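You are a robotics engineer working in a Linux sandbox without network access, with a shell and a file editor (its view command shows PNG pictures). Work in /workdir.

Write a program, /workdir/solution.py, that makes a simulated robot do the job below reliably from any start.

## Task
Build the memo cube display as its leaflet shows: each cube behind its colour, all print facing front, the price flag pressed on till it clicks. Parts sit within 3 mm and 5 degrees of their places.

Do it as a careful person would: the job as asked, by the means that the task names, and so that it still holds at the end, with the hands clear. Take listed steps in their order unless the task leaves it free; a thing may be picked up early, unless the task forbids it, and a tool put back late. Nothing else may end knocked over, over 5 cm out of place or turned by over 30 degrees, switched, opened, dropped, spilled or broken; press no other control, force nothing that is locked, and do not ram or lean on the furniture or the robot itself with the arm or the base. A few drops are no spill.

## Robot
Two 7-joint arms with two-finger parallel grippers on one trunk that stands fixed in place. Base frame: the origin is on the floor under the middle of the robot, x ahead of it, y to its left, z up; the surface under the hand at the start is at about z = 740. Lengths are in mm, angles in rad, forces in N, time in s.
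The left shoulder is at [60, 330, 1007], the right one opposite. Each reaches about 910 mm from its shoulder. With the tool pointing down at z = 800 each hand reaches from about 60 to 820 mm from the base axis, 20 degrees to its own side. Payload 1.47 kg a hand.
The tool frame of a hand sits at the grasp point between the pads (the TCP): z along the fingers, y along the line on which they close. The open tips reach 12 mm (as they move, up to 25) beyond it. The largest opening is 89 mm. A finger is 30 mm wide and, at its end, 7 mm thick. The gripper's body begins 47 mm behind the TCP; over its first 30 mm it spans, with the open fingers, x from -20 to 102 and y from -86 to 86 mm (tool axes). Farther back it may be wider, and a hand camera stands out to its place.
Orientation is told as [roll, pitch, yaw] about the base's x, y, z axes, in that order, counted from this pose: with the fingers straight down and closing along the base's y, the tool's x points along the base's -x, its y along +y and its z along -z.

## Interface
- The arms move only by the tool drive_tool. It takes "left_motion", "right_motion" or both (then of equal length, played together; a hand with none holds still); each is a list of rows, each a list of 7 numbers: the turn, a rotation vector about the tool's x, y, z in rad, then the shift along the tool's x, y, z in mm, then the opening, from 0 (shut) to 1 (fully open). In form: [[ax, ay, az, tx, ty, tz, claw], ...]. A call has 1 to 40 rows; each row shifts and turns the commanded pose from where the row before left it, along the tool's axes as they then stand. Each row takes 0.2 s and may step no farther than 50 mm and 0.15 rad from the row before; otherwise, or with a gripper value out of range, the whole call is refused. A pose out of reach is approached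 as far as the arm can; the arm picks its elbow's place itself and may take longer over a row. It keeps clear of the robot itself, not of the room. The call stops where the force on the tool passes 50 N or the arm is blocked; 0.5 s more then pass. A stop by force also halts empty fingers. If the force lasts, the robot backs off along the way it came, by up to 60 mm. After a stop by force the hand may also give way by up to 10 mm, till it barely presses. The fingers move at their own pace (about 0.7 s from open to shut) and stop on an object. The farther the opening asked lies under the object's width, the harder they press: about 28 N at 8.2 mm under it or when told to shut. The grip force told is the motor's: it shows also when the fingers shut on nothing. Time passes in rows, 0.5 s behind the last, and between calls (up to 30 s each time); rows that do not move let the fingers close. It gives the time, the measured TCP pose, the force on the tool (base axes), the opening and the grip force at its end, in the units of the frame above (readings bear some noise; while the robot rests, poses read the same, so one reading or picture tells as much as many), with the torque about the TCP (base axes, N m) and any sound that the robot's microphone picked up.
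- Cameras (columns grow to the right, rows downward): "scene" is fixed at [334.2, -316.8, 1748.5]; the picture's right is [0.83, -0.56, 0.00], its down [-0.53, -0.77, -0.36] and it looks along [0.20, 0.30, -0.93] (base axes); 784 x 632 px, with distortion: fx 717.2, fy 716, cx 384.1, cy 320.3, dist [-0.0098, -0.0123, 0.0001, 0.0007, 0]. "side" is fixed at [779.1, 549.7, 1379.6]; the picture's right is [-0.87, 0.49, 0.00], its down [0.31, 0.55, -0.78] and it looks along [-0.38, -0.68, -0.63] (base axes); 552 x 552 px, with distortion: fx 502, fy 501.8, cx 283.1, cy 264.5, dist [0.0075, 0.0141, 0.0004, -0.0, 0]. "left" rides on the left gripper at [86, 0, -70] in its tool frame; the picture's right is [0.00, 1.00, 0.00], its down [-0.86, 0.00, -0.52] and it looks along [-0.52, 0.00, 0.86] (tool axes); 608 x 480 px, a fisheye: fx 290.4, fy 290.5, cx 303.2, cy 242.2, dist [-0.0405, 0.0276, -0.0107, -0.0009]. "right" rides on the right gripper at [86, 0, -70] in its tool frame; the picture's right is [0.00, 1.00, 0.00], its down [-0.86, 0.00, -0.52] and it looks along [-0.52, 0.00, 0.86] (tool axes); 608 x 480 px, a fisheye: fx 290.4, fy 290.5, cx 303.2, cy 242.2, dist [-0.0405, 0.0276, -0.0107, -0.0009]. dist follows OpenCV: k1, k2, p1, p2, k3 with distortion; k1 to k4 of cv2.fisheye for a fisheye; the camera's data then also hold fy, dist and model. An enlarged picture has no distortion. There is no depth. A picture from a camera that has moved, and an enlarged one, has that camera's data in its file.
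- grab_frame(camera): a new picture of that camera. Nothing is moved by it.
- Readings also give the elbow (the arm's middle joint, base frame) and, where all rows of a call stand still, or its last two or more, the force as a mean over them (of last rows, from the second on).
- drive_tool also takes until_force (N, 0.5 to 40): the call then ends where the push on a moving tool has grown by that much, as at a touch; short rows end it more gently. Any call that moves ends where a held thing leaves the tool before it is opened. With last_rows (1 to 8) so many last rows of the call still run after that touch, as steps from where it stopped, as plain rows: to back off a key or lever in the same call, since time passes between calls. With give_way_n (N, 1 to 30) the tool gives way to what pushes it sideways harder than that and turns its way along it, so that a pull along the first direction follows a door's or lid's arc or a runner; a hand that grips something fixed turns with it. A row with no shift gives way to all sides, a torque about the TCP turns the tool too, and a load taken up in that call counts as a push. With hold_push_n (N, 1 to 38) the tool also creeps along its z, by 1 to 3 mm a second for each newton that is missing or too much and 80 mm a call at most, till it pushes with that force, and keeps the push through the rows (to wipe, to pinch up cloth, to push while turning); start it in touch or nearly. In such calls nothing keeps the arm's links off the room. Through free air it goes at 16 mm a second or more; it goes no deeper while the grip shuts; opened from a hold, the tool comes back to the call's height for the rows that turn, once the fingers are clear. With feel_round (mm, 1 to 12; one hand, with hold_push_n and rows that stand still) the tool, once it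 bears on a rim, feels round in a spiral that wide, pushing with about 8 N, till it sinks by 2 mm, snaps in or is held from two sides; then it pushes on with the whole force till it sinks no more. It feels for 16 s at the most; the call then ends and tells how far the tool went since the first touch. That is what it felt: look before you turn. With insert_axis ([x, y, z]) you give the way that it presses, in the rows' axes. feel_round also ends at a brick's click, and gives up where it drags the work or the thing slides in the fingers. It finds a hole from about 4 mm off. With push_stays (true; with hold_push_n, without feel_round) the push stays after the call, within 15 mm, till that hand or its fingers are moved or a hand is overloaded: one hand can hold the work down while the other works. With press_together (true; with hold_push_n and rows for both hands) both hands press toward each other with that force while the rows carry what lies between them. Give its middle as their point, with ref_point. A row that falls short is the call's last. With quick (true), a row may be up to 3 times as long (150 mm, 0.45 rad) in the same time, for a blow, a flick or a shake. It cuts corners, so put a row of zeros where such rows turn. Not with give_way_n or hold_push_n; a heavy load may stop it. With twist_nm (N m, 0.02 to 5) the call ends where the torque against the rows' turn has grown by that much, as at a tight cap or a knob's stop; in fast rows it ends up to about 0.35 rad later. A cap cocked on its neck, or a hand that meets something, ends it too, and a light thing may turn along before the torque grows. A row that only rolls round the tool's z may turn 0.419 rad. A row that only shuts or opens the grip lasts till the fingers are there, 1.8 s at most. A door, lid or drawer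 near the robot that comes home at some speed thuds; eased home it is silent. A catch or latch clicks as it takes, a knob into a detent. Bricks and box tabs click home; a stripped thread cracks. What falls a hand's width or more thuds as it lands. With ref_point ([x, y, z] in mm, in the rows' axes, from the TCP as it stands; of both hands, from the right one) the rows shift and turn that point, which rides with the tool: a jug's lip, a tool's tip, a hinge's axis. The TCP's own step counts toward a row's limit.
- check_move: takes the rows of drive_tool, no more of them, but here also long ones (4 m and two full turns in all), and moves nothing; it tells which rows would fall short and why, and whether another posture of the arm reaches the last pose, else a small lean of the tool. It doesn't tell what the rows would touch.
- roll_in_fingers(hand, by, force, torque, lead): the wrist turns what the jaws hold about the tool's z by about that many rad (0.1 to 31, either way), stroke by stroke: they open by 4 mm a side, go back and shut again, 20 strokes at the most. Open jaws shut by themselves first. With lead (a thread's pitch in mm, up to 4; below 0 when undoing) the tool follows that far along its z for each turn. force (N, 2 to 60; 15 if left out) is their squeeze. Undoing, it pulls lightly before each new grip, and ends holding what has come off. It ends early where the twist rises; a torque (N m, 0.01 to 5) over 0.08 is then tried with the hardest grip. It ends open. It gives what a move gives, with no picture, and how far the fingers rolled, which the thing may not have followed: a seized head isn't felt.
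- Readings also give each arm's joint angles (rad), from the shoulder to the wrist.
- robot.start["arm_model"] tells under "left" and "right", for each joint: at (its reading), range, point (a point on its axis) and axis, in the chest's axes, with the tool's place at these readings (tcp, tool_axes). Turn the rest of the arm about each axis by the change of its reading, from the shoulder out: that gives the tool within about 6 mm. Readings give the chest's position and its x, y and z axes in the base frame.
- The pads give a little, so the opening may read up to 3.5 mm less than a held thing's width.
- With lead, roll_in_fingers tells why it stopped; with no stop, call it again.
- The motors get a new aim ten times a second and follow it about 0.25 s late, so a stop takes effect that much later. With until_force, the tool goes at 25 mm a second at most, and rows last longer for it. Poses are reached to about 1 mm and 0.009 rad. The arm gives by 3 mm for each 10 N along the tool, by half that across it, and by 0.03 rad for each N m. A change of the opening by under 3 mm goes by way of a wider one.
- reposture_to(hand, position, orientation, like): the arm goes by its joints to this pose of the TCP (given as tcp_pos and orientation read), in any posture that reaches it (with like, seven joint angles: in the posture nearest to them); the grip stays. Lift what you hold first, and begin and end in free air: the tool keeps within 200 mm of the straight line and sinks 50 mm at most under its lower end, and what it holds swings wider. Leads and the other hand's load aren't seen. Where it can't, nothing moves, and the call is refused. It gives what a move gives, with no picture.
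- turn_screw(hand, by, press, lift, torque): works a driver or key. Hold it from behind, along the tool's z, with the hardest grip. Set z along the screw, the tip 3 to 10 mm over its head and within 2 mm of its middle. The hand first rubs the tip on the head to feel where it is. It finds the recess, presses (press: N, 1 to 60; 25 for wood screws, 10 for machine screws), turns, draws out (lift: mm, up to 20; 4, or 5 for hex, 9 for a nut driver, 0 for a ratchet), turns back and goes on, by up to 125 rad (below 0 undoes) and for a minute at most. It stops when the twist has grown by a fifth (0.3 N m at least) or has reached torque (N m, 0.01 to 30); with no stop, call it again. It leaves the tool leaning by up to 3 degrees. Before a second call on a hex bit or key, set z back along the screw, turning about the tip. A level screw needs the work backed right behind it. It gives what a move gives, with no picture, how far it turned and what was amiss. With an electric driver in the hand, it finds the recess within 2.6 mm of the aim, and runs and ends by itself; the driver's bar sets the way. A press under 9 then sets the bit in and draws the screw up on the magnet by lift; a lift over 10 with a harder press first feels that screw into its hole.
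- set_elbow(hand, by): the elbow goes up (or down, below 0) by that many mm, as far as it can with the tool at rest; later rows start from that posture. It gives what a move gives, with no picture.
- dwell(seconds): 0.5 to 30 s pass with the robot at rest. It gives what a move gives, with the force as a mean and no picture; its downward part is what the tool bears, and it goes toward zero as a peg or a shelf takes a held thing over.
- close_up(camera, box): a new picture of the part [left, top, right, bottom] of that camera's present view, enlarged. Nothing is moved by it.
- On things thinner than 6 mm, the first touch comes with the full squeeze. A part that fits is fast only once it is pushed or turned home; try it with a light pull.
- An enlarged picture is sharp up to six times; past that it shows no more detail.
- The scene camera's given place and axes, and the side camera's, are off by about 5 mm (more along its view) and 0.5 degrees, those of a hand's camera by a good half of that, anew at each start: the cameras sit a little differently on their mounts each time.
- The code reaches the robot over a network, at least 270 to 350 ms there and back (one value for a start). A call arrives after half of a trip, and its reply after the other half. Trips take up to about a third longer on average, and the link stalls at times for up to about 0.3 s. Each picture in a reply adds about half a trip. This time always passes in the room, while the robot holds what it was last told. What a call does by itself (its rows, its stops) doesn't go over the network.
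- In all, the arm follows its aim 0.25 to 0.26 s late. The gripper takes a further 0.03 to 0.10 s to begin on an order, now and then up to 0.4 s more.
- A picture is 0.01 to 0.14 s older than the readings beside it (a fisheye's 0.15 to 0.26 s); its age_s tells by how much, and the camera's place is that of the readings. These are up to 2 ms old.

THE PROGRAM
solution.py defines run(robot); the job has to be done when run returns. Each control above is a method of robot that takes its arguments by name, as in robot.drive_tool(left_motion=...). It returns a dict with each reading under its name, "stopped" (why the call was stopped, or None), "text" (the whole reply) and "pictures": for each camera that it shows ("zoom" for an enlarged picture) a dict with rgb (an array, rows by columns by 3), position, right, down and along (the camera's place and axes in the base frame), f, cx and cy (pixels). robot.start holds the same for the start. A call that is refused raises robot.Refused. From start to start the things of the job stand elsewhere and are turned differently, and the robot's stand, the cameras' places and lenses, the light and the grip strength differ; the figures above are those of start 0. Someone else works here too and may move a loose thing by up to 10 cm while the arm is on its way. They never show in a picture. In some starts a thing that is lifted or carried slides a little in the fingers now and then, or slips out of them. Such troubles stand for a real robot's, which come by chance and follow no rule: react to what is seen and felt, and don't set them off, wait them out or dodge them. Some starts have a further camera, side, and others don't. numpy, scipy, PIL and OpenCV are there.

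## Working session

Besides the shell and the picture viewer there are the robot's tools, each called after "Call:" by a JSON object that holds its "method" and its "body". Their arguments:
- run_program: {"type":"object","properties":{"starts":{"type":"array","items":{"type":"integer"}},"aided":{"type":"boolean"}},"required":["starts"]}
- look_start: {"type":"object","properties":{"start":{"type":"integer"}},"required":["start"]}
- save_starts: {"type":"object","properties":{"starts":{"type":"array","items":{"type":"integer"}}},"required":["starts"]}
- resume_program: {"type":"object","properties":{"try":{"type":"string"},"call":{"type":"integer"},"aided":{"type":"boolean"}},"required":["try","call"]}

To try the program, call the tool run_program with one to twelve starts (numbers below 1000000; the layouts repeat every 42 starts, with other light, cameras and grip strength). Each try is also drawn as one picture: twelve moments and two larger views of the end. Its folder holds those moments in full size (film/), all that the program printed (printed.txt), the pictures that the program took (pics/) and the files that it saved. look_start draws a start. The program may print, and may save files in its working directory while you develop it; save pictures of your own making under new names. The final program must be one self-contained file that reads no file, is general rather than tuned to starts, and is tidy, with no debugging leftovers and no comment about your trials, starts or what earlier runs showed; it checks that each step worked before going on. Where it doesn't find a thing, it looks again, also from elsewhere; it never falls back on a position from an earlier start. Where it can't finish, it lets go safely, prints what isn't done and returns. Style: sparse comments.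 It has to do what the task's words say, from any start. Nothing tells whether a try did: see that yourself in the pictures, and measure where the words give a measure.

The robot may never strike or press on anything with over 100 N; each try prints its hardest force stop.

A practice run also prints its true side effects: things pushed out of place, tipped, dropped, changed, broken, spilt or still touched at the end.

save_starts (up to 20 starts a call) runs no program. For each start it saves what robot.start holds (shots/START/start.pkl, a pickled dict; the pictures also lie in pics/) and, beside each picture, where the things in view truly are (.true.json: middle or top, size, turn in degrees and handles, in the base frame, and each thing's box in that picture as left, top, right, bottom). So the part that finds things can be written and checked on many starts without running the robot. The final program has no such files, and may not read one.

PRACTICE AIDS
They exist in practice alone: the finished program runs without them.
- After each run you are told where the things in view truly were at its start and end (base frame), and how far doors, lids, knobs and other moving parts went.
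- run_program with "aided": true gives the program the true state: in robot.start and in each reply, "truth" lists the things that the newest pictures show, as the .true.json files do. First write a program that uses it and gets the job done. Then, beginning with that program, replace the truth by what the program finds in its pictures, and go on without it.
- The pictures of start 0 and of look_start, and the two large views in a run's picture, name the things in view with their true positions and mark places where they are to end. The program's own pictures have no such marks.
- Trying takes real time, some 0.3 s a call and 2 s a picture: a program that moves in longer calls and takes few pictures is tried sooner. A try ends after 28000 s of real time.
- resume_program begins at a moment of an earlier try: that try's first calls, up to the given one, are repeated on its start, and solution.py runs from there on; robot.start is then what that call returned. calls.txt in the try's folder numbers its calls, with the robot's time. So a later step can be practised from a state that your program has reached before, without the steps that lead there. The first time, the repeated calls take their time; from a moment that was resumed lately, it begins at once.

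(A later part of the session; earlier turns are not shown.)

Call:
{"method": "run_program", "body": {"starts": [4,6,8,10,11,12,14,15,23,24,37,40], "aided": true}}

```text
start 4: the program ran to its end; ended at 891 s after 481 calls; force stops 0; side effects: none; picture: runs/019_start4/film.png
truly, at the start (base frame, mm): display base middle [523.0, 33.0, 757.0], turned 166.0 degrees; divider middle [705.0, 8.0, 762.0], turned -83.0 degrees; divider middle [710.0, -32.0, 762.0], turned -83.0 degrees; divider middle [715.0, -71.0, 762.0], turned -83.0 degrees; front fence middle [667.0, -272.0, 758.0], turned 168.0 degrees; header board middle [658.0, -317.0, 808.0], turned 168.0 degrees; memo cube middle [654.0, 293.0, 765.0], turned 58.0 degrees; memo cube middle [741.0, 140.0, 765.0], turned -60.0 degrees; memo cube middle [492.0, 294.0, 765.0], turned -52.0 degrees; memo cube middle [623.0, 200.0, 765.0], turned -29.0 degrees; price flag middle [636.0, -111.0, 772.0], turned -66.0 degrees; board holder middle [662.0, -296.0, 749.0], turned 168.0 degrees; divider holder middle [710.0, -32.0, 748.0], turned -83.0 degrees; marker cap middle [555.0, 370.0, 756.0], turned -90.0 degrees; nib holder middle [625.0, 370.0, 766.0], turned -90.0 degrees; marker cap middle [555.0, 430.0, 756.0], turned -90.0 degrees
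truly, at the end (base frame, mm): display base middle [524.0, 32.0, 757.0], turned 165.0 degrees; divider middle [527.0, 43.0, 764.0], turned 165.0 degrees; divider middle [473.0, 57.0, 764.0], turned 165.0 degrees; divider middle [580.0, 29.0, 764.0], turned 165.0 degrees; front fence middle [533.0, 69.0, 763.0], turned 165.0 degrees; header board middle [513.0, -10.0, 813.0], turned 165.0 degrees; memo cube middle [607.0, 20.0, 776.0], turned 166.0 degrees; memo cube middle [554.0, 36.0, 776.0], turned 165.0 degrees; memo cube middle [499.0, 48.0, 776.0], turned 165.0 degrees; memo cube middle [447.0, 63.0, 776.0], turned 165.0 degrees; price flag middle [449.0, 3.0, 898.0], turned 165.0 degrees; marker cap middle [555.0, 490.0, 756.0], turned -90.0 degrees; marker cap middle [555.0, 430.0, 756.0], turned -90.0 degrees; marker cap middle [555.0, 370.0, 756.0], turned -90.0 degrees
the yellow cube has moved
calls 481 cpu 35 {'drive_tool': (303, 554), 'set_elbow': (20, 25), 'grab_frame': (41, 82), 'close_up': (117, 208)}

start 6: the program ran to its end; ended at 1017 s after 541 calls; force stops 9, the hardest at 53 N; side effects: none; picture: runs/019_start6/film.png
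truly, at the start (base frame, mm): display base middle [466.0, -43.0, 757.0], turned -65.0 degrees; divider middle [616.0, -25.0, 762.0], turned -60.0 degrees; divider middle [636.0, -60.0, 762.0], turned -60.0 degrees; divider middle [656.0, -95.0, 762.0], turned -60.0 degrees; front fence middle [571.0, -320.0, 758.0], turned -157.0 degrees; header board middle [589.0, -362.0, 808.0], turned -157.0 degrees; memo cube middle [696.0, 212.0, 765.0], turned -109.0 degrees; memo cube middle [683.0, 113.0, 765.0], turned -124.0 degrees; memo cube middle [388.0, 233.0, 765.0], turned -74.0 degrees; memo cube middle [497.0, 170.0, 765.0], turned -134.0 degrees; price flag middle [641.0, -188.0, 772.0], turned -109.0 degrees; marker cap middle [505.0, 320.0, 756.0], turned -90.0 degrees; nib holder middle [575.0, 320.0, 766.0], turned -90.0 degrees; marker cap middle [505.0, 380.0, 756.0], turned -90.0 degrees; ink cartridge middle [665.0, 335.0, 803.0], turned -90.0 degrees; nib holder middle [575.0, 380.0, 766.0], turned -90.0 degrees
truly, at the end (base frame, mm): display base middle [466.0, -43.0, 757.0], turned -65.0 degrees; divider middle [456.0, -47.0, 764.0], turned -65.0 degrees; divider middle [432.0, 3.0, 764.0], turned -65.0 degrees; divider middle [480.0, -98.0, 764.0], turned -64.0 degrees; front fence middle [433.0, -59.0, 763.0], turned -65.0 degrees; header board middle [503.0, -25.0, 813.0], turned -65.0 degrees; memo cube middle [422.0, 29.0, 776.0], turned -65.0 degrees; memo cube middle [446.0, -21.0, 776.0], turned -65.0 degrees; memo cube middle [470.0, -72.0, 776.0], turned -65.0 degrees; memo cube middle [493.0, -123.0, 776.0], turned -65.0 degrees; price flag middle [529.0, -85.0, 898.0], turned -65.0 degrees; marker cap middle [505.0, 440.0,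 756.0], turned -90.0 degrees; marker cap middle [505.0, 380.0, 756.0], turned -90.0 degrees; marker block middle [540.0, 600.0, 757.0], turned -90.0 degrees; nib holder middle [575.0, 440.0, 766.0], turned -90.0 degrees; marker cap middle [505.0, 320.0, 756.0], turned -90.0 degrees
the yellow cube has moved
the green cube slipped out of the fingers
the flag did not go in
the flag did not go in
calls 541 cpu 39 {'set_elbow': (27, 31), 'drive_tool': (338, 659), 'grab_frame': (45, 90), 'close_up': (131, 244)}

start 8: the program ran to its end; ended at 1293 s after 738 calls; force stops 0; side effects: none; picture: runs/019_start8/film.png
truly, at the start (base frame, mm): display base middle [530.0, 0.0, 757.0], turned -104.0 degrees; divider middle [679.0, 22.0, 762.0], turned -73.0 degrees; divider middle [690.0, -16.0, 762.0], turned -73.0 degrees; divider middle [702.0, -55.0, 762.0], turned -73.0 degrees; front fence middle [494.0, -279.0, 758.0], turned 147.0 degrees; header board middle [469.0, -317.0, 808.0], turned 147.0 degrees; memo cube middle [632.0, 279.0, 765.0], turned 66.0 degrees; memo cube middle [693.0, 164.0, 765.0], turned -135.0 degrees; memo cube middle [424.0, 279.0, 765.0], turned -158.0 degrees; memo cube middle [547.0, 239.0, 765.0], turned -55.0 degrees; price flag middle [593.0, -170.0, 772.0], turned -108.0 degrees; board holder middle [481.0, -299.0, 749.0], turned 147.0 degrees; marker cap middle [505.0, 370.0, 756.0], turned -90.0 degrees; nib holder middle [575.0, 370.0, 766.0], turned -90.0 degrees
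truly, at the end (base frame, mm): display base middle [534.0, 2.0, 757.0], turned -105.0 degrees; divider middle [509.0, -49.0, 764.0], turned -105.0 degrees; divider middle [537.0, 59.0, 764.0], turned -105.0 degrees; divider middle [523.0, 5.0, 764.0], turned -105.0 degrees; front fence middle [497.0, 11.0, 763.0], turned -105.0 degrees; header board middle [575.0, -9.0, 813.0], turned -105.0 degrees; memo cube middle [546.0, 85.0, 776.0], turned -105.0 degrees; memo cube middle [533.0, 32.0, 776.0], turned -105.0 degrees; memo cube middle [518.0, -23.0, 776.0], turned -105.0 degrees; memo cube middle [503.0, -77.0, 776.0], turned -105.0 degrees; price flag middle [558.0, -72.0, 898.0], turned -105.0 degrees; marker cap middle [505.0, 490.0, 756.0], turned -90.0 degrees; marker cap middle [505.0, 430.0, 756.0], turned -90.0 degrees; marker cap middle [505.0, 370.0, 756.0], turned -90.0 degrees; nib holder middle [575.0, 490.0, 766.0], turned -90.0 degrees; marker block middle [540.0, 650.0, 757.0], turned -90.0 degrees
the yellow cube did not go in
the yellow cube did not go in
the yellow cube did not go in
the yellow cube was put back
the yellow cube did not go in
the yellow cube did not go in
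the yellow cube did not go in
the yellow cube was put back
the yellow cube did not go in
calls 738 cpu 39 {'drive_tool': (534, 1015), 'set_elbow': (16, 23), 'grab_frame': (45, 88), 'close_up': (143, 262)}

start 10: the program ran to its end; ended at 847 s after 461 calls; force stops 0; side effects: none; picture: runs/019_start10/film.png
truly, at the start (base frame, mm): display base middle [405.0, -143.0, 757.0], turned -94.0 degrees; divider middle [673.0, -73.0, 762.0], turned -73.0 degrees; divider middle [685.0, -112.0, 762.0], turned -73.0 degrees; divider middle [697.0, -150.0, 762.0], turned -73.0 degrees; front fence middle [682.0, -379.0, 758.0], turned 155.0 degrees; header board middle [663.0, -421.0, 808.0], turned 155.0 degrees; memo cube middle [618.0, 124.0, 765.0], turned -68.0 degrees; memo cube middle [587.0, -81.0, 765.0], turned -89.0 degrees; memo cube middle [597.0, 35.0, 765.0], turned -68.0 degrees; memo cube middle [514.0, 83.0, 765.0], turned -96.0 degrees; price flag middle [613.0, -239.0, 772.0], turned -118.0 degrees; board holder middle [672.0, -401.0, 749.0], turned 155.0 degrees; marker cap middle [505.0, 220.0, 756.0], turned -90.0 degrees; nib holder middle [575.0, 220.0, 766.0], turned -90.0 degrees; marker cap middle [505.0, 280.0, 756.0], turned -90.0 degrees; divider holder middle [684.0, -112.0, 748.0], turned -73.0 degrees
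truly, at the end (base frame, mm): display base middle [406.0, -141.0, 757.0], turned -94.0 degrees; divider middle [399.0, -85.0, 764.0], turned -94.0 degrees; divider middle [394.0, -140.0, 764.0], turned -94.0 degrees; divider middle [390.0, -196.0, 764.0], turned -94.0 degrees; front fence middle [368.0, -139.0, 763.0], turned -94.0 degrees; header board middle [448.0, -144.0, 813.0], turned -94.0 degrees; memo cube middle [402.0, -57.0, 776.0], turned -94.0 degrees; memo cube middle [398.0, -112.0, 776.0], turned -94.0 degrees; memo cube middle [394.0, -168.0, 776.0], turned -94.0 degrees; memo cube middle [389.0, -224.0, 776.0], turned -94.0 degrees; price flag middle [443.0, -209.0, 898.0], turned -94.0 degrees; marker block middle [540.0, 500.0, 757.0], turned -90.0 degrees; marker cap middle [505.0, 340.0, 756.0], turned -90.0 degrees; marker barrel middle [564.0, 665.0, 751.0], turned -90.0 degrees
the divider did not go in
calls 461 cpu 30 {'drive_tool': (297, 542), 'set_elbow': (25, 33), 'grab_frame': (33, 68), 'close_up': (106, 194)}

start 11: the program ran to its end; ended at 447 s after 264 calls; force stops 0; side effects: none; picture: runs/019_start11/film.png
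truly, at the start (base frame, mm): display base middle [439.0, -108.0, 757.0], turned -28.0 degrees; divider middle [626.0, -123.0, 762.0], turned -88.0 degrees; divider middle [627.0, -163.0, 762.0], turned -88.0 degrees; divider middle [628.0, -203.0, 762.0], turned -88.0 degrees; front fence middle [574.0, -353.0, 758.0], turned 165.0 degrees; header board middle [562.0, -397.0, 808.0], turned 165.0 degrees; memo cube middle [619.0, 188.0, 765.0], turned -88.0 degrees; memo cube middle [635.0, 54.0, 765.0], turned -60.0 degrees; memo cube middle [418.0, 188.0, 765.0], turned 127.0 degrees; memo cube middle [447.0, 83.0, 765.0], turned 15.0 degrees; price flag middle [641.0, -271.0, 772.0], turned -88.0 degrees; marker cap middle [505.0, 270.0, 756.0], turned -90.0 degrees; nib holder middle [575.0, 270.0, 766.0], turned -90.0 degrees; marker cap middle [505.0, 330.0, 756.0], turned -90.0 degrees; ink cartridge middle [665.0, 285.0, 803.0], turned -90.0 degrees; nib holder middle [575.0, 330.0, 766.0], turned -90.0 degrees
truly, at the end (base frame, mm): display base middle [439.0, -108.0, 757.0], turned -28.0 degrees; divider middle [600.0, -129.0, 757.0], turned 7.0 degrees; divider middle [385.0, -92.0, 764.0], turned -28.0 degrees; divider middle [434.0, -118.0, 764.0], turned -28.0 degrees; front fence middle [574.0, -353.0, 758.0], turned 165.0 degrees; header board middle [562.0, -397.0, 808.0], turned 165.0 degrees; memo cube middle [619.0, 188.0, 765.0], turned -88.0 degrees; memo cube middle [635.0, 54.0, 765.0], turned -60.0 degrees; memo cube middle [418.0, 188.0, 765.0], turned 127.0 degrees; memo cube middle [447.0, 83.0, 765.0], turned 15.0 degrees; price flag middle [641.0, -271.0, 772.0], turned -88.0 degrees; marker cap middle [505.0, 390.0, 756.0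], turned -90.0 degrees; marker block middle [540.0, 550.0, 757.0], turned -90.0 degrees; marker cap middle [505.0, 330.0, 756.0], turned -90.0 degrees; nib holder middle [575.0, 390.0, 766.0], turned -90.0 degrees
the divider slipped out of the fingers
the divider is not where it was
the divider was not found
not finished: the divider is not in place
calls 264 cpu 42 {'drive_tool': (111, 201), 'set_elbow': (13, 16), 'grab_frame': (34, 69), 'close_up': (106, 194)}

start 12: the program ran to its end; ended at 723 s after 402 calls; force stops 0; side effects: none; picture: runs/019_start12/film.png
truly, at the start (base frame, mm): display base middle [468.0, -19.0, 757.0], turned -32.0 degrees; divider middle [678.0, 22.0, 762.0], turned -102.0 degrees; divider middle [670.0, -17.0, 762.0], turned -102.0 degrees; divider middle [662.0, -56.0, 762.0], turned -102.0 degrees; front fence middle [546.0, -253.0, 758.0], turned -178.0 degrees; header board middle [548.0, -298.0, 808.0], turned -178.0 degrees; memo cube middle [630.0, 265.0, 765.0], turned -94.0 degrees; memo cube middle [604.0, 146.0, 765.0], turned -103.0 degrees; memo cube middle [404.0, 176.0, 765.0], turned -76.0 degrees; memo cube middle [505.0, 139.0, 765.0], turned -122.0 degrees; price flag middle [640.0, -164.0, 772.0], turned -72.0 degrees; marker cap middle [505.0, 370.0, 756.0], turned -90.0 degrees; nib holder middle [575.0, 370.0, 766.0], turned -90.0 degrees; board holder middle [547.0, -277.0, 749.0], turned -178.0 degrees; marker cap middle [505.0, 430.0, 756.0], turned -90.0 degrees; ink cartridge middle [665.0, 385.0, 803.0], turned -90.0 degrees
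truly, at the end (base frame, mm): display base middle [468.0, -18.0, 757.0], turned -32.0 degrees; divider middle [415.0, 2.0, 764.0], turned -32.0 degrees; divider middle [462.0, -28.0, 764.0], turned -32.0 degrees; divider middle [510.0, -58.0, 764.0], turned -32.0 degrees; front fence middle [448.0, -50.0, 763.0], turned -32.0 degrees; header board middle [491.0, 17.0, 813.0], turned -32.0 degrees; memo cube middle [393.0, 18.0, 776.0], turned -32.0 degrees; memo cube middle [440.0, -12.0, 776.0], turned -32.0 degrees; memo cube middle [487.0, -41.0, 776.0], turned -32.0 degrees; memo cube middle [534.0, -72.0, 776.0], turned -32.0 degrees; price flag middle [546.0, -17.0, 898.0], turned -32.0 degrees; marker cap middle [505.0, 490.0, 756.0], turned -90.0 degrees; marker cap middle [505.0, 430.0, 756.0], turned -90.0 degrees; marker cap middle [505.0, 370.0, 756.0], turned -90.0 degrees; nib holder middle [575.0, 490.0, 766.0], turned -90.0 degrees; marker block middle [540.0, 650.0, 757.0], turned -90.0 degrees
calls 402 cpu 29 {'set_elbow': (15, 19), 'drive_tool': (251, 461), 'grab_frame': (33, 74), 'close_up': (103, 202)}

start 14: the program ran to its end; ended at 827 s after 423 calls; force stops 0; side effects: none; picture: runs/019_start14/film.png
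truly, at the start (base frame, mm): display base middle [459.0, -53.0, 757.0], turned 26.0 degrees; divider middle [699.0, -83.0, 762.0], turned -106.0 degrees; divider middle [688.0, -121.0, 762.0], turned -106.0 degrees; divider middle [677.0, -160.0, 762.0], turned -106.0 degrees; front fence middle [747.0, -264.0, 758.0], turned 165.0 degrees; header board middle [736.0, -308.0, 808.0], turned 165.0 degrees; memo cube middle [735.0, 154.0, 765.0], turned 88.0 degrees; memo cube middle [639.0, 38.0, 765.0], turned -85.0 degrees; memo cube middle [469.0, 156.0, 765.0], turned 71.0 degrees; memo cube middle [553.0, 94.0, 765.0], turned -109.0 degrees; price flag middle [591.0, -273.0, 772.0], turned -56.0 degrees; marker cap middle [555.0, 320.0, 756.0], turned -90.0 degrees; nib holder middle [625.0, 320.0, 766.0], turned -90.0 degrees; marker cap middle [555.0, 380.0, 756.0], turned -90.0 degrees; nib holder middle [625.0, 380.0, 766.0], turned -90.0 degrees; ink cartridge middle [715.0, 335.0, 803.0], turned -90.0 degrees
truly, at the end (base frame, mm): display base middle [459.0, -53.0, 757.0], turned 26.0 degrees; divider middle [514.0, -39.0, 764.0], turned 25.0 degrees; divider middle [464.0, -63.0, 764.0], turned 26.0 degrees; divider middle [414.0, -87.0, 764.0], turned 26.0 degrees; front fence middle [476.0, -87.0, 763.0], turned 26.0 degrees; header board middle [441.0, -14.0, 813.0], turned 26.0 degrees; memo cube middle [389.0, -97.0, 776.0], turned 26.0 degrees; memo cube middle [438.0, -74.0, 776.0], turned 26.0 degrees; memo cube middle [488.0, -49.0, 776.0], turned 26.0 degrees; memo cube middle [539.0, -25.0, 776.0], turned 26.0 degrees; price flag middle [500.0, 14.0, 898.0], turned 26.0 degrees; marker cap middle [555.0, 440.0, 756.0], turned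 -90.0 degrees; marker cap middle [555.0, 380.0, 756.0], turned -90.0 degrees; marker block middle [590.0, 600.0, 757.0], turned -90.0 degrees
calls 423 cpu 29 {'drive_tool': (253, 491), 'set_elbow': (25, 33), 'grab_frame': (37, 79), 'close_up': (108, 204)}

start 15: the program ran to its end; ended at 781 s after 439 calls; force stops 0; side effects: none; picture: runs/019_start15/film.png
truly, at the start (base frame, mm): display base middle [429.0, -129.0, 757.0], turned -92.0 degrees; divider middle [694.0, 38.0, 762.0], turned -129.0 degrees; divider middle [669.0, 7.0, 762.0], turned -129.0 degrees; divider middle [643.0, -24.0, 762.0], turned -129.0 degrees; front fence middle [621.0, -294.0, 758.0], turned 163.0 degrees; header board middle [608.0, -337.0, 808.0], turned 163.0 degrees; memo cube middle [739.0, 213.0, 765.0], turned -155.0 degrees; memo cube middle [642.0, 119.0, 765.0], turned -91.0 degrees; memo cube middle [483.0, 314.0, 765.0], turned -68.0 degrees; memo cube middle [474.0, 93.0, 765.0], turned 99.0 degrees; price flag middle [592.0, -134.0, 772.0], turned -49.0 degrees; marker cap middle [555.0, 370.0, 756.0], turned -90.0 degrees; nib holder middle [625.0, 370.0, 766.0], turned -90.0 degrees; board holder middle [614.0, -317.0, 749.0], turned 163.0 degrees; divider holder middle [668.0, 8.0, 748.0], turned -129.0 degrees; marker cap middle [555.0, 430.0, 756.0], turned -90.0 degrees
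truly, at the end (base frame, mm): display base middle [429.0, -129.0, 757.0], turned -92.0 degrees; divider middle [420.0, -73.0, 764.0], turned -92.0 degrees; divider middle [415.0, -184.0, 764.0], turned -92.0 degrees; divider middle [417.0, -128.0, 764.0], turned -92.0 degrees; front fence middle [391.0, -127.0, 763.0], turned -92.0 degrees; header board middle [472.0, -130.0, 813.0], turned -92.0 degrees; memo cube middle [422.0, -44.0, 776.0], turned -92.0 degrees; memo cube middle [419.0, -100.0, 776.0], turned -92.0 degrees; memo cube middle [418.0, -155.0, 776.0], turned -93.0 degrees; memo cube middle [416.0, -212.0, 776.0], turned -93.0 degrees; price flag middle [470.0, -195.0, 898.0], turned -92.0 degrees; marker cap middle [555.0, 490.0, 756.0], turned -90.0 degrees; marker cap middle [555.0, 430.0, 756.0], turned -90.0 degrees; marker cap middle [555.0, 370.0, 756.0], turned -90.0 degrees
the flag met no seat
calls 439 cpu 27 {'drive_tool': (281, 518), 'set_elbow': (19, 23), 'grab_frame': (33, 72), 'close_up': (106, 202)}

start 23: the program ran to its end; ended at 781 s after 421 calls; force stops 0; side effects: none; picture: runs/019_start23/film.png
truly, at the start (base frame, mm): display base middle [500.0, -40.0, 757.0], turned -85.0 degrees; divider middle [660.0, 4.0, 762.0], turned -77.0 degrees; divider middle [669.0, -35.0, 762.0], turned -77.0 degrees; divider middle [678.0, -74.0, 762.0], turned -77.0 degrees; front fence middle [710.0, -280.0, 758.0], turned 166.0 degrees; header board middle [699.0, -324.0, 808.0], turned 166.0 degrees; memo cube middle [702.0, 251.0, 765.0], turned -63.0 degrees; memo cube middle [643.0, 145.0, 765.0], turned 80.0 degrees; memo cube middle [492.0, 227.0, 765.0], turned 82.0 degrees; memo cube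 middle [446.0, 151.0, 765.0], turned -10.0 degrees; price flag middle [662.0, -195.0, 772.0], turned 56.0 degrees; marker cap middle [505.0, 320.0, 756.0], turned -90.0 degrees; nib holder middle [575.0, 320.0, 766.0], turned -90.0 degrees; marker cap middle [505.0, 380.0, 756.0], turned -90.0 degrees; ink cartridge middle [665.0, 335.0, 803.0], turned -90.0 degrees; nib holder middle [575.0, 380.0, 766.0], turned -90.0 degrees
truly, at the end (base frame, mm): display base middle [501.0, -40.0, 757.0], turned -85.0 degrees; divider middle [484.0, 14.0, 764.0], turned -85.0 degrees; divider middle [489.0, -41.0, 764.0], turned -85.0 degrees; divider middle [495.0, -96.0, 764.0], turned -85.0 degrees; front fence middle [463.0, -43.0, 763.0], turned -85.0 degrees; header board middle [543.0, -36.0, 813.0], turned -85.0 degrees; memo cube middle [484.0, 42.0, 776.0], turned -85.0 degrees; memo cube middle [489.0, -13.0, 776.0], turned -85.0 degrees; memo cube middle [494.0, -69.0, 776.0], turned -85.0 degrees; memo cube middle [498.0, -124.0, 776.0], turned -85.0 degrees; price flag middle [548.0, -100.0, 898.0], turned -85.0 degrees; marker cap middle [505.0, 440.0, 756.0], turned -90.0 degrees; marker cap middle [505.0, 380.0, 756.0], turned -90.0 degrees; marker block middle [540.0, 600.0, 757.0], turned -90.0 degrees; nib holder middle [575.0, 440.0, 766.0], turned -90.0 degrees; marker cap middle [505.0, 320.0, 756.0], turned -90.0 degrees
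calls 421 cpu 29 {'drive_tool': (258, 474), 'grab_frame': (37, 76), 'close_up': (111, 220), 'set_elbow': (15, 16)}

start 24: the program ran to its end; ended at 1071 s after 566 calls; force stops 0; side effects: none; picture: runs/019_start24/film.png
truly, at the start (base frame, mm): display base middle [452.0, -37.0, 757.0], turned -32.0 degrees; divider middle [713.0, -15.0, 762.0], turned -87.0 degrees; divider middle [715.0, -55.0, 762.0], turned -87.0 degrees; divider middle [717.0, -94.0, 762.0], turned -87.0 degrees; front fence middle [676.0, -301.0, 758.0], turned 147.0 degrees; header board middle [651.0, -339.0, 808.0], turned 147.0 degrees; memo cube middle [721.0, 153.0, 765.0], turned -124.0 degrees; memo cube middle [674.0, 67.0, 765.0], turned 89.0 degrees; memo cube middle [641.0, 257.0, 765.0], turned -3.0 degrees; memo cube middle [431.0, 141.0, 765.0], turned -75.0 degrees; price flag middle [459.0, -202.0, 772.0], turned -121.0 degrees; marker cap middle [505.0, 320.0, 756.0], turned -90.0 degrees; nib holder middle [575.0, 320.0, 766.0], turned -90.0 degrees; marker cap middle [505.0, 380.0, 756.0], turned -90.0 degrees; ink cartridge middle [665.0, 335.0, 803.0], turned -90.0 degrees; board holder middle [663.0, -321.0, 749.0], turned 147.0 degrees
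truly, at the end (base frame, mm): display base middle [452.0, -37.0, 757.0], turned -32.0 degrees; divider middle [399.0, -17.0, 764.0], turned -32.0 degrees; divider middle [447.0, -46.0, 764.0], turned -32.0 degrees; divider middle [494.0, -75.0, 764.0], turned -32.0 degrees; front fence middle [433.0, -69.0, 763.0], turned -32.0 degrees; header board middle [695.0, -276.0, 757.0], turned 142.0 degrees; memo cube middle [377.0, -2.0, 776.0], turned -32.0 degrees; memo cube middle [425.0, -30.0, 776.0], turned -32.0 degrees; memo cube middle [471.0, -60.0, 776.0], turned -32.0 degrees; memo cube middle [518.0, -89.0, 776.0], turned -32.0 degrees; price flag middle [459.0, -202.0, 772.0], turned -121.0 degrees; marker cap middle [505.0, 440.0, 756.0], turned -90.0 degrees; marker cap middle [505.0, 380.0, 756.0], turned -90.0 degrees; marker block middle [540.0, 600.0, 757.0], turned -90.0 degrees; nib holder middle [575.0, 440.0, 766.0], turned -90.0 degrees; marker cap middle [505.0, 320.0, 756.0], turned -90.0 degrees
the header met no seat
the header met no seat
the header met no seat
the header was put back
the header met no seat
the header met no seat
the header met no seat
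the header was put back
the header met no seat
the header met no seat
the header met no seat
the header was put back
the header was not found
not finished: the header is not in place
calls 566 cpu 43 {'drive_tool': (359, 659), 'set_elbow': (24, 32), 'grab_frame': (48, 96), 'close_up': (135, 254)}

start 37: the program ran to its end; ended at 736 s after 402 calls; force stops 0; side effects: none; picture: runs/019_start37/film.png
truly, at the start (base frame, mm): display base middle [488.0, -96.0, 757.0], turned -74.0 degrees; divider middle [647.0, -3.0, 762.0], turned -66.0 degrees; divider middle [664.0, -39.0, 762.0], turned -66.0 degrees; divider middle [680.0, -75.0, 762.0], turned -66.0 degrees; front fence middle [712.0, -282.0, 758.0], turned 175.0 degrees; header board middle [708.0, -327.0, 808.0], turned 175.0 degrees; memo cube middle [728.0, 88.0, 765.0], turned -99.0 degrees; memo cube middle [648.0, 77.0, 765.0], turned -109.0 degrees; memo cube middle [486.0, 191.0, 765.0], turned -92.0 degrees; memo cube middle [457.0, 94.0, 765.0], turned 38.0 degrees; price flag middle [685.0, -156.0, 772.0], turned -104.0 degrees; marker cap middle [555.0, 270.0, 756.0], turned -90.0 degrees; nib holder middle [625.0, 270.0, 766.0], turned -90.0 degrees; marker cap middle [555.0, 330.0, 756.0], turned -90.0 degrees; nib holder middle [625.0, 330.0, 766.0], turned -90.0 degrees; ink cartridge middle [715.0, 285.0, 803.0], turned -90.0 degrees
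truly, at the end (base frame, mm): display base middle [488.0, -96.0, 757.0], turned -74.0 degrees; divider middle [462.0, -46.0, 764.0], turned -74.0 degrees; divider middle [477.0, -99.0, 764.0], turned -74.0 degrees; divider middle [493.0, -152.0, 764.0], turned -74.0 degrees; front fence middle [452.0, -107.0, 763.0], turned -74.0 degrees; header board middle [529.0, -84.0, 813.0], turned -74.0 degrees; memo cube middle [456.0, -18.0, 776.0], turned -74.0 degrees; memo cube middle [472.0, -72.0, 776.0], turned -74.0 degrees; memo cube middle [486.0, -126.0, 776.0], turned -74.0 degrees; memo cube middle [503.0, -179.0, 776.0], turned -73.0 degrees; price flag middle [547.0, -147.0, 898.0], turned -74.0 degrees; marker cap middle [555.0, 390.0, 756.0], turned -90.0 degrees; marker block middle [590.0, 550.0, 757.0], turned -90.0 degrees
calls 402 cpu 29 {'drive_tool': (244, 458), 'set_elbow': (19, 25), 'grab_frame': (33, 70), 'close_up': (106, 210)}

start 40: the program crashed; ended at 377 s after 192 calls; force stops 0; side effects: none; picture: runs/019_start40/film.png
truly, at the start (base frame, mm): display base middle [526.0, -13.0, 757.0], turned -6.0 degrees; divider middle [730.0, -15.0, 762.0], turned -98.0 degrees; divider middle [725.0, -54.0, 762.0], turned -98.0 degrees; divider middle [719.0, -94.0, 762.0], turned -98.0 degrees; front fence middle [774.0, -285.0, 758.0], turned 148.0 degrees; header board middle [750.0, -324.0, 808.0], turned 148.0 degrees; memo cube middle [661.0, 221.0, 765.0], turned -111.0 degrees; memo cube middle [728.0, 68.0, 765.0], turned -93.0 degrees; memo cube middle [519.0, 210.0, 765.0], turned 88.0 degrees; memo cube middle [456.0, 110.0, 765.0], turned -61.0 degrees; price flag middle [628.0, -148.0, 772.0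], turned -83.0 degrees; marker cap middle [555.0, 320.0, 756.0], turned -90.0 degrees; nib holder middle [625.0, 320.0, 766.0], turned -90.0 degrees; marker cap middle [555.0, 380.0, 756.0], turned -90.0 degrees; nib holder middle [625.0, 380.0, 766.0], turned -90.0 degrees; ink cartridge middle [715.0, 335.0, 803.0], turned -90.0 degrees
truly, at the end (base frame, mm): display base middle [526.0, -13.0, 757.0], turned -6.0 degrees; divider middle [581.0, -30.0, 764.0], turned -5.0 degrees; divider middle [470.0, -19.0, 764.0], turned -5.0 degrees; divider middle [525.0, -24.0, 764.0], turned -5.0 degrees; front fence middle [523.0, -51.0, 763.0], turned 174.0 degrees; header board middle [750.0, -324.0, 808.0], turned 148.0 degrees; memo cube middle [661.0, 221.0, 765.0], turned -111.0 degrees; memo cube middle [728.0, 68.0, 765.0], turned -93.0 degrees; memo cube middle [519.0, 210.0, 765.0], turned 88.0 degrees; memo cube middle [456.0, 110.0, 765.0], turned -61.0 degrees; price flag middle [628.0, -148.0, 772.0], turned -83.0 degrees; divider holder middle [724.0, -56.0, 748.0], turned -97.0 degrees; marker cap middle [555.0, 320.0, 756.0], turned -90.0 degrees; nib holder middle [625.0, 320.0, 766.0], turned -90.0 degrees; marker cap middle [555.0, 380.0, 756.0], turned -90.0 degrees; ink cartridge middle [715.0, 335.0, 803.0], turned -90.0 degrees
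calls 192 cpu 20 {'drive_tool': (112, 230), 'grab_frame': (14, 36), 'close_up': (58, 119), 'set_elbow': (8, 11)}
Traceback (most recent call last):
  File "solution.py", line 1446, in run
    _run(robot)
    ~~~~^^^^^^^
  File "solution.py", line 1396, in run
    job.build()
    ~~~~~~~~~^^
  File "solution.py", line 1386, in build
    for colour, x in zip(self.order, BAYS):
                     ~~~^^^^^^^^^^^^^^^^^^
TypeError: 'NoneType' object is not iterable
```

```bash
cd /workdir && echo "-- 24"; dev/lg 019_start24 190 | grep -A24 "==== header" | head -36; echo "-- 40"; dev/lg 019_start40 190 | grep -A16 "==== fence"; echo "-- 6"; dev/lg 019_start6 190| grep -A45 "==== flag"
```

```text
-- 24
[317] ==== header 592
[325] facing header [0.55 0.04]
[325] inspect header 0.88 err [0.8, -0.8, 0.7] -1 tilt 3
[326] options [((0.0), 'r', [0.0, 0.0, 109.0], (-0.0)), ((0.0), 'r', [0.0, 0.0, 109.0], (3.1)), ((3.0), 'r', [4.0, 0.0, 111.0], (-0.0))]
[328] check 0.84 [ 0.79  0.15 -0.02] [-0.01  0.    0.07]
[333] check 1.0 [ 0.25  0.   -0.02] [-0.   -0.01 -0.03]
[334] grip 2.9 25.3 [ 0.1  0.1 -0.4] [ 0.45  0.07 -0.55] [-0.08  0.07 -0.09]
[335] carry 818
[337] post 1.2 [638. 278. 980.] -2.09 25
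[340] base right 0.69 0.55 [0.24 0.52 0.04] [ 0.    0.04 -0.09]
[341] base left 0.94 0.94 [-1.02  0.42 -0.19] [0.01 0.03 0.3 ]
[341] in hand 0.72 [ 0.09 -0.   -8.39] [-0.    0.06  0.  ] err [0.9, 0.1, -8.4] 0 tilt 1
[344]   peck (0, 0) [[2.4, 0.1, 19.6], [2.3, 0.2, 25.0]] False [ 0.44  0.04 -0.2 ] [-0.01  0.03  0.02] 
[346]   peck (0, 0) [[-0.1, -0.1, 13.4], [-0.1, 0.1, 18.8]] False [ 0.55 -0.13 -1.4 ] [ 0.    0.01 -0.  ] 
[348]   peck (0, 0) [[-0.5, -0.1, -3.4], [-0.5, 0.6, -4.3]] False [-2.28 -1.06 -0.9 ] [-0.09  0.17 -0.02] 
[348] TROUBLE the header met no seat
[348] carry 815
[350] base right 0.69 0.79 [-0.5   0.02  0.08] [ 0.    0.02 -0.01]
[351] base left 0.94 0.95 [-0.5   0.53 -0.26] [0.02 0.05 0.24]
[351] in hand 0.73 [-0.36 -0.   -9.9 ] [-0.   -0.02 -0.  ] err [0.2, 0.5, -17.9] 0 tilt 1
[355]   peck (0, 0) [[2.9, -0.7, 18.9], [2.8, -0.2, 24.4]] False [-0.22 -0.02 -0.8 ] [ 0.01 -0.01 -0.01] 
[357]   peck (0, 0) [[0.9, -0.5, 13.1], [0.9, 0.0, 18.6]] False [-0.07 -0.28 -1.  ] [-0.01  0.01  0.03] 
[359]   peck (0, 0) [[1.2, 1.3, 6.7], [1.2, 0.2, 5.8]] True [-0.7 -0.2  0.3] [0.   0.05 0.04] 
[361]   peck (0.8, 0) [[0.4, 0.9, 7.1], [0.4, 0.3, 5.8]] True [ 0.66 -0.3   0.4 ] [-0.01  0.02  0.03] 
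[363]   peck (-0.8, 0) [[0.1, -0.9, -4.6], [0.1, -0.4, -5.1]] False [-2.17  1.6   0.2 ] [0.11 0.18 0.09] 
--
[382] ==== header 727
[392] facing header [0.51 0.04]
[392] inspect header 0.89 err [0.4, -0.2, 0.8] -1 tilt 4
[393] options [((0.0), 'r', [0.0, 0.0, 109.0], (-0.0)), ((0.0), 'r', [0.0, 0.0, 109.0], (3.1)), ((3.0), 'r', [4.0, 0.0, 111.0], (-0.0))]
[395] check 0.9 [ 0.48 -0.27 -0.03] [-0.26  0.01  0.05]
[401] check 1.0 [ 0.39  0.11 -0.02] [-0.01 -0.01 -0.03]
[402] grip 3.0 24.8 [ 0.5 -1.6 -0.9] [ 0.04 -0.31  0.12] [ 0.05 -0.1   0.07]
[403] carry 818
[405] post 1.2 [636. 280. 982.] -2.09 25
[407] base right 0.69 0.76 [-0.05 -0.29  0.23] [-0.    0.   -0.06]
-- 40
[155] ==== fence 302
[162] facing fence [0.28 0.4 ]
[162] inspect fence 0.9 err [0.8, -0.6, 1.0] -180 tilt 0
[162] patches (1, 2, 0, 3) [[0.51, 0.52, 0.34, 0.33], [0.49, 0.53, 0.33, 0.34], [0.46, 0.57, 0.34, 0.34], [0.48, 0.55, 0.34, 0.34]]
[163] options [((7.0), 'r', [-109.0, 0.0, 36.0], (3.1)), ((7.9), 'r', [-111.0, 0.0, 37.0], (3.1)), ((8.3), 'r', [-114.0, 0.0, 36.0], (3.1))]
[165] check 0.75 [-0.12  0.07 -0.  ] [ 0.    0.   -0.14]
[170] check 0.94 [ 0.11 -0.34 -0.02] [-0.01 -0.    0.27]
[171] grip 3.1 25.3 [ 0.4 -0.7  0.6] [ 0.79  0.29 -1.17] [-0.07  0.18  0.02]
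[172] carry 885
[173] post 1.3 [ 523.  251. 1041.] -1.57 25
[175] base right 0.97 0.95 [-0.09 -0.4   0.28] [-0.01  0.01  0.01]
[176] base left 0.94 0.9 [ 0.11 -0.49  0.64] [-0.13 -0.08  0.04]
[177] in hand 0.66 [-0.49 -0.6  -0.26] [-0.07  0.06  0.  ] err [0.3, -0.8, 0.4] -180 tilt 0
[183]   peck (0, 0) [[0.5, -1.4, 21.3], [0.8, -0.1, 31.6]] False [-0.4  -0.04  1.1 ] [ 0.   -0.25 -0.03] 
[185]   peck (0, 0) [[0.7, -0.7, 16.0], [0.7, 0.1, 18.0]] False [-0.33  1.28  0.5 ] [ 0.01 -0.29 -0.01] 
[189] press 0.5 [0.2 0.6 1.9]
[191] base right 0.97 0.96 [0.29 0.38 0.13] [-0.03 -0.01 -0.  ]
-- 6
[441] ==== flag 783
[450] facing flag [0.04 0.83]
[450] inspect flag 0.82 err [0.6, -0.3, 0.1] 1 tilt 0
[451] options [((0.1), 'r', [0.0, 0.0, 45.0], (-0.0)), ((0.3), 'r', [0.0, 0.0, 45.0], (3.1)), ((3.0), 'r', [4.0, 0.0, 47.0], (-0.0))]
[453] check 0.87 [ 0.69  0.31 -0.22] [ 0.69  0.09 -0.12]
[458] check 0.82 [ 0.38  0.16 -0.34] [ 0.01  0.   -0.14]
[459] grip 2.2 24.3 [ 0.1 -0.1  0.3] [0.08 0.26 0.75] [-0.23 -0.    0.21]
[460] carry 889
[461] post 4.8 [ 220.   -0. 1081.] -0.26 19
[464] base right 0.82 0.88 [-0.47 -0.12  0.08] [ 0.03 -0.03 -0.02]
[465] base left 0.76 0.77 [0.03 0.08 0.04] [-0.   -0.02 -0.  ]
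[466] in hand 0.51 [ 0.87  0.17 -1.56] [ 0.24 -0.07 -0.06] err [-0.1, -1.1, -1.8] -0 tilt 1
[466] board 0.68 [-0.52  0.09  0.32] [ 0.21  0.02 -0.  ]
[470]   peck (0, 0) [[-0.4, -1.1, 8.3], [-0.4, -1.0, 8.4]] True [ 0.01 -0.45  1.3 ] [-0.    0.02  0.01] 
[472]   peck (0.8, 0) [[-0.2, 0.5, 8.4], [-0.2, 0.6, 8.5]] False [-0.65 -0.92  1.9 ] [-0.   -0.01 -0.02] 
[474]   peck (0, 0) [[-0.2, 6.2, 6.9], [-0.2, 6.3, 7.5]] False [ 0.09 -1.12 26.1 ] [-0.06 -0.27 -0.  ] 
[476]   peck (0.8, 0) [[-0.6, 9.1, 7.7], [-0.6, 9.4, 8.0]] True [-0.72 -1.55  3.7 ] [-0.09  0.03 -0.01] 
[478]   peck (-0.8, 0) [[0.3, 8.0, 7.1], [0.3, 8.2, 7.3]] False [ 0.83  0.18 29.  ] [-0.13 -0.01  0.04] 
[480]   peck (0, 0.8) [[1.1, 8.3, 8.0], [1.1, 8.6, 8.1]] True [-0.54  0.46  4.4 ] [-0.05  0.02 -0.01] 
[482]   peck (0, -0.8) [[-1.3, 8.3, 7.8], [-1.3, 8.5, 7.9]] True [0.49 0.09 2.8 ] [-0.03 -0.04 -0.  ] 
[484]   peck (1.6, 0) [[-0.1, 9.5, 7.1], [-0.1, 9.9, 7.3]] False [-0.59 -0.25 28.8 ] [-0.19  0.    0.02] 
[486]   peck (-1.6, 0) [[0.4, 6.9, 7.9], [0.4, 7.3, 7.9]] True [ 0.28 -0.15  4.8 ] [-0.07 -0.01  0.  ] 
[488]   peck (0.8, 1) [[0.7, 9.0, 7.1], [0.7, 9.3, 7.3]] False [ 1.97  0.96 30.7 ] [-0.2  -0.04  0.03] 
[490]   peck (-0.8, -1) [[-0.3, 6.5, 7.7], [-0.3, 6.7, 7.9]] True [0.49 0.08 4.7 ] [-0.06  0.01  0.  ] 
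[492]   peck (-0.8, 1) [[0.6, 6.8, 7.0], [0.6, 7.1, 7.2]] False [ 0.26 -0.55 29.  ] [-0.18  0.06  0.04] 
[494]   peck (0.8, -1) [[-0.3, 7.9, 7.7], [-0.3, 8.2, 7.8]] True [-0.57 -0.3   5.3 ] [-0.06 -0.03  0.01] 
[494] TROUBLE the flag did not go in
[494] carry 890
[496] base right 0.8 0.86 [0.2  0.12 0.  ] [-0.04 -0.03  0.05]
[497] base left 0.68 0.73 [-0.13 -0.07  0.04] [ 0.01 -0.02 -0.07]
[498] in hand 0.48 [ 0.17 -0.81  0.13] [-0.09 -0.06  0.15] err [1.1, -1.4, -1.7] 0 tilt 0
[498] board 0.86 [-0.77  0.32  0.42] [2.16 0.02 0.02]
[502]   peck (0, 0) [[-0.9, 1.0, 7.7], [-0.9, 1.1, 7.7]] True [ 0.18 -0.06  0.9 ] [ 0.02  0.01 -0.01] 
[504]   peck (0, 0) [[-1.1, 7.7, 6.5], [-1.1, 7.9, 7.1]] False [ 0.26  0.77 25.69] [ 0.03 -0.28 -0.  ] 
[506]   peck (0.8, 0) [[-0.7, 9.3, 6.0], [-0.7, 8.9, 6.5]] False [ 0.34 -2.21 48.69] [ 0.04 -0.55  0.01] 
[508]   peck (-0.8, 0) [[-1.2, 7.7, 6.0], [-1.2, 7.4, 6.4]] False [-0.71 -1.6  48.97] [ 0.02 -0.52 -0.03] 
[510]   peck (0, 0.8) [[-0.3, 9.6, 7.2], [-0.3, 9.3, 7.6]] True [-0.45 -1.31  4.54] [-0.03 -0.07  0.  ] 
[512]   peck (0, -0.8) [[-1.7, 9.9, 6.2], [-1.7, 9.7, 6.8]] False [-0.37 -0.5  28.53] [ 0.01 -0.31 -0.  ] 
[514]   peck (1.6, 0) [[-0.9, 9.5, 7.1], [-1.0, 9.4, 7.5]] True [-0.77 -2.85  6.99] [-0.13 -0.07  0.04] 
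[516]   peck (-1.6, 0) [[-0.7, 7.9, 6.8], [-0.7, 7.7, 7.3]] True [-0.65 -0.32  4.81] [-0.02 -0.07 -0.02] 
[518]   peck (0.8, 1) [[-0.1, 9.1, 6.3], [-0.1, 9.0, 6.8]] False [-0.42 -0.42 26.83] [-0.02 -0.29  0.02] 
[520]   peck (-0.8, -1) [[-1.0, 8.4, 6.9], [-1.0, 8.2, 7.6]] True [-0.98 -1.94  4.86] [-0.09 -0.03 -0.02] 
[522]   peck (-0.8, 1) [[0.4, 9.2, 6.2], [0.4, 9.0, 6.7]] False [-0.11 -0.16 29.22] [-0.02 -0.31  0.03] 
[524]   peck (0.8, -1) [[-0.8, 9.4, 6.8], [-0.8, 9.3, 7.2]] True [-0.88 -1.95  5.66] [-0.1  -0.07 -0.01] 
[524] TROUBLE the flag did not go in
[524] carry 890
```

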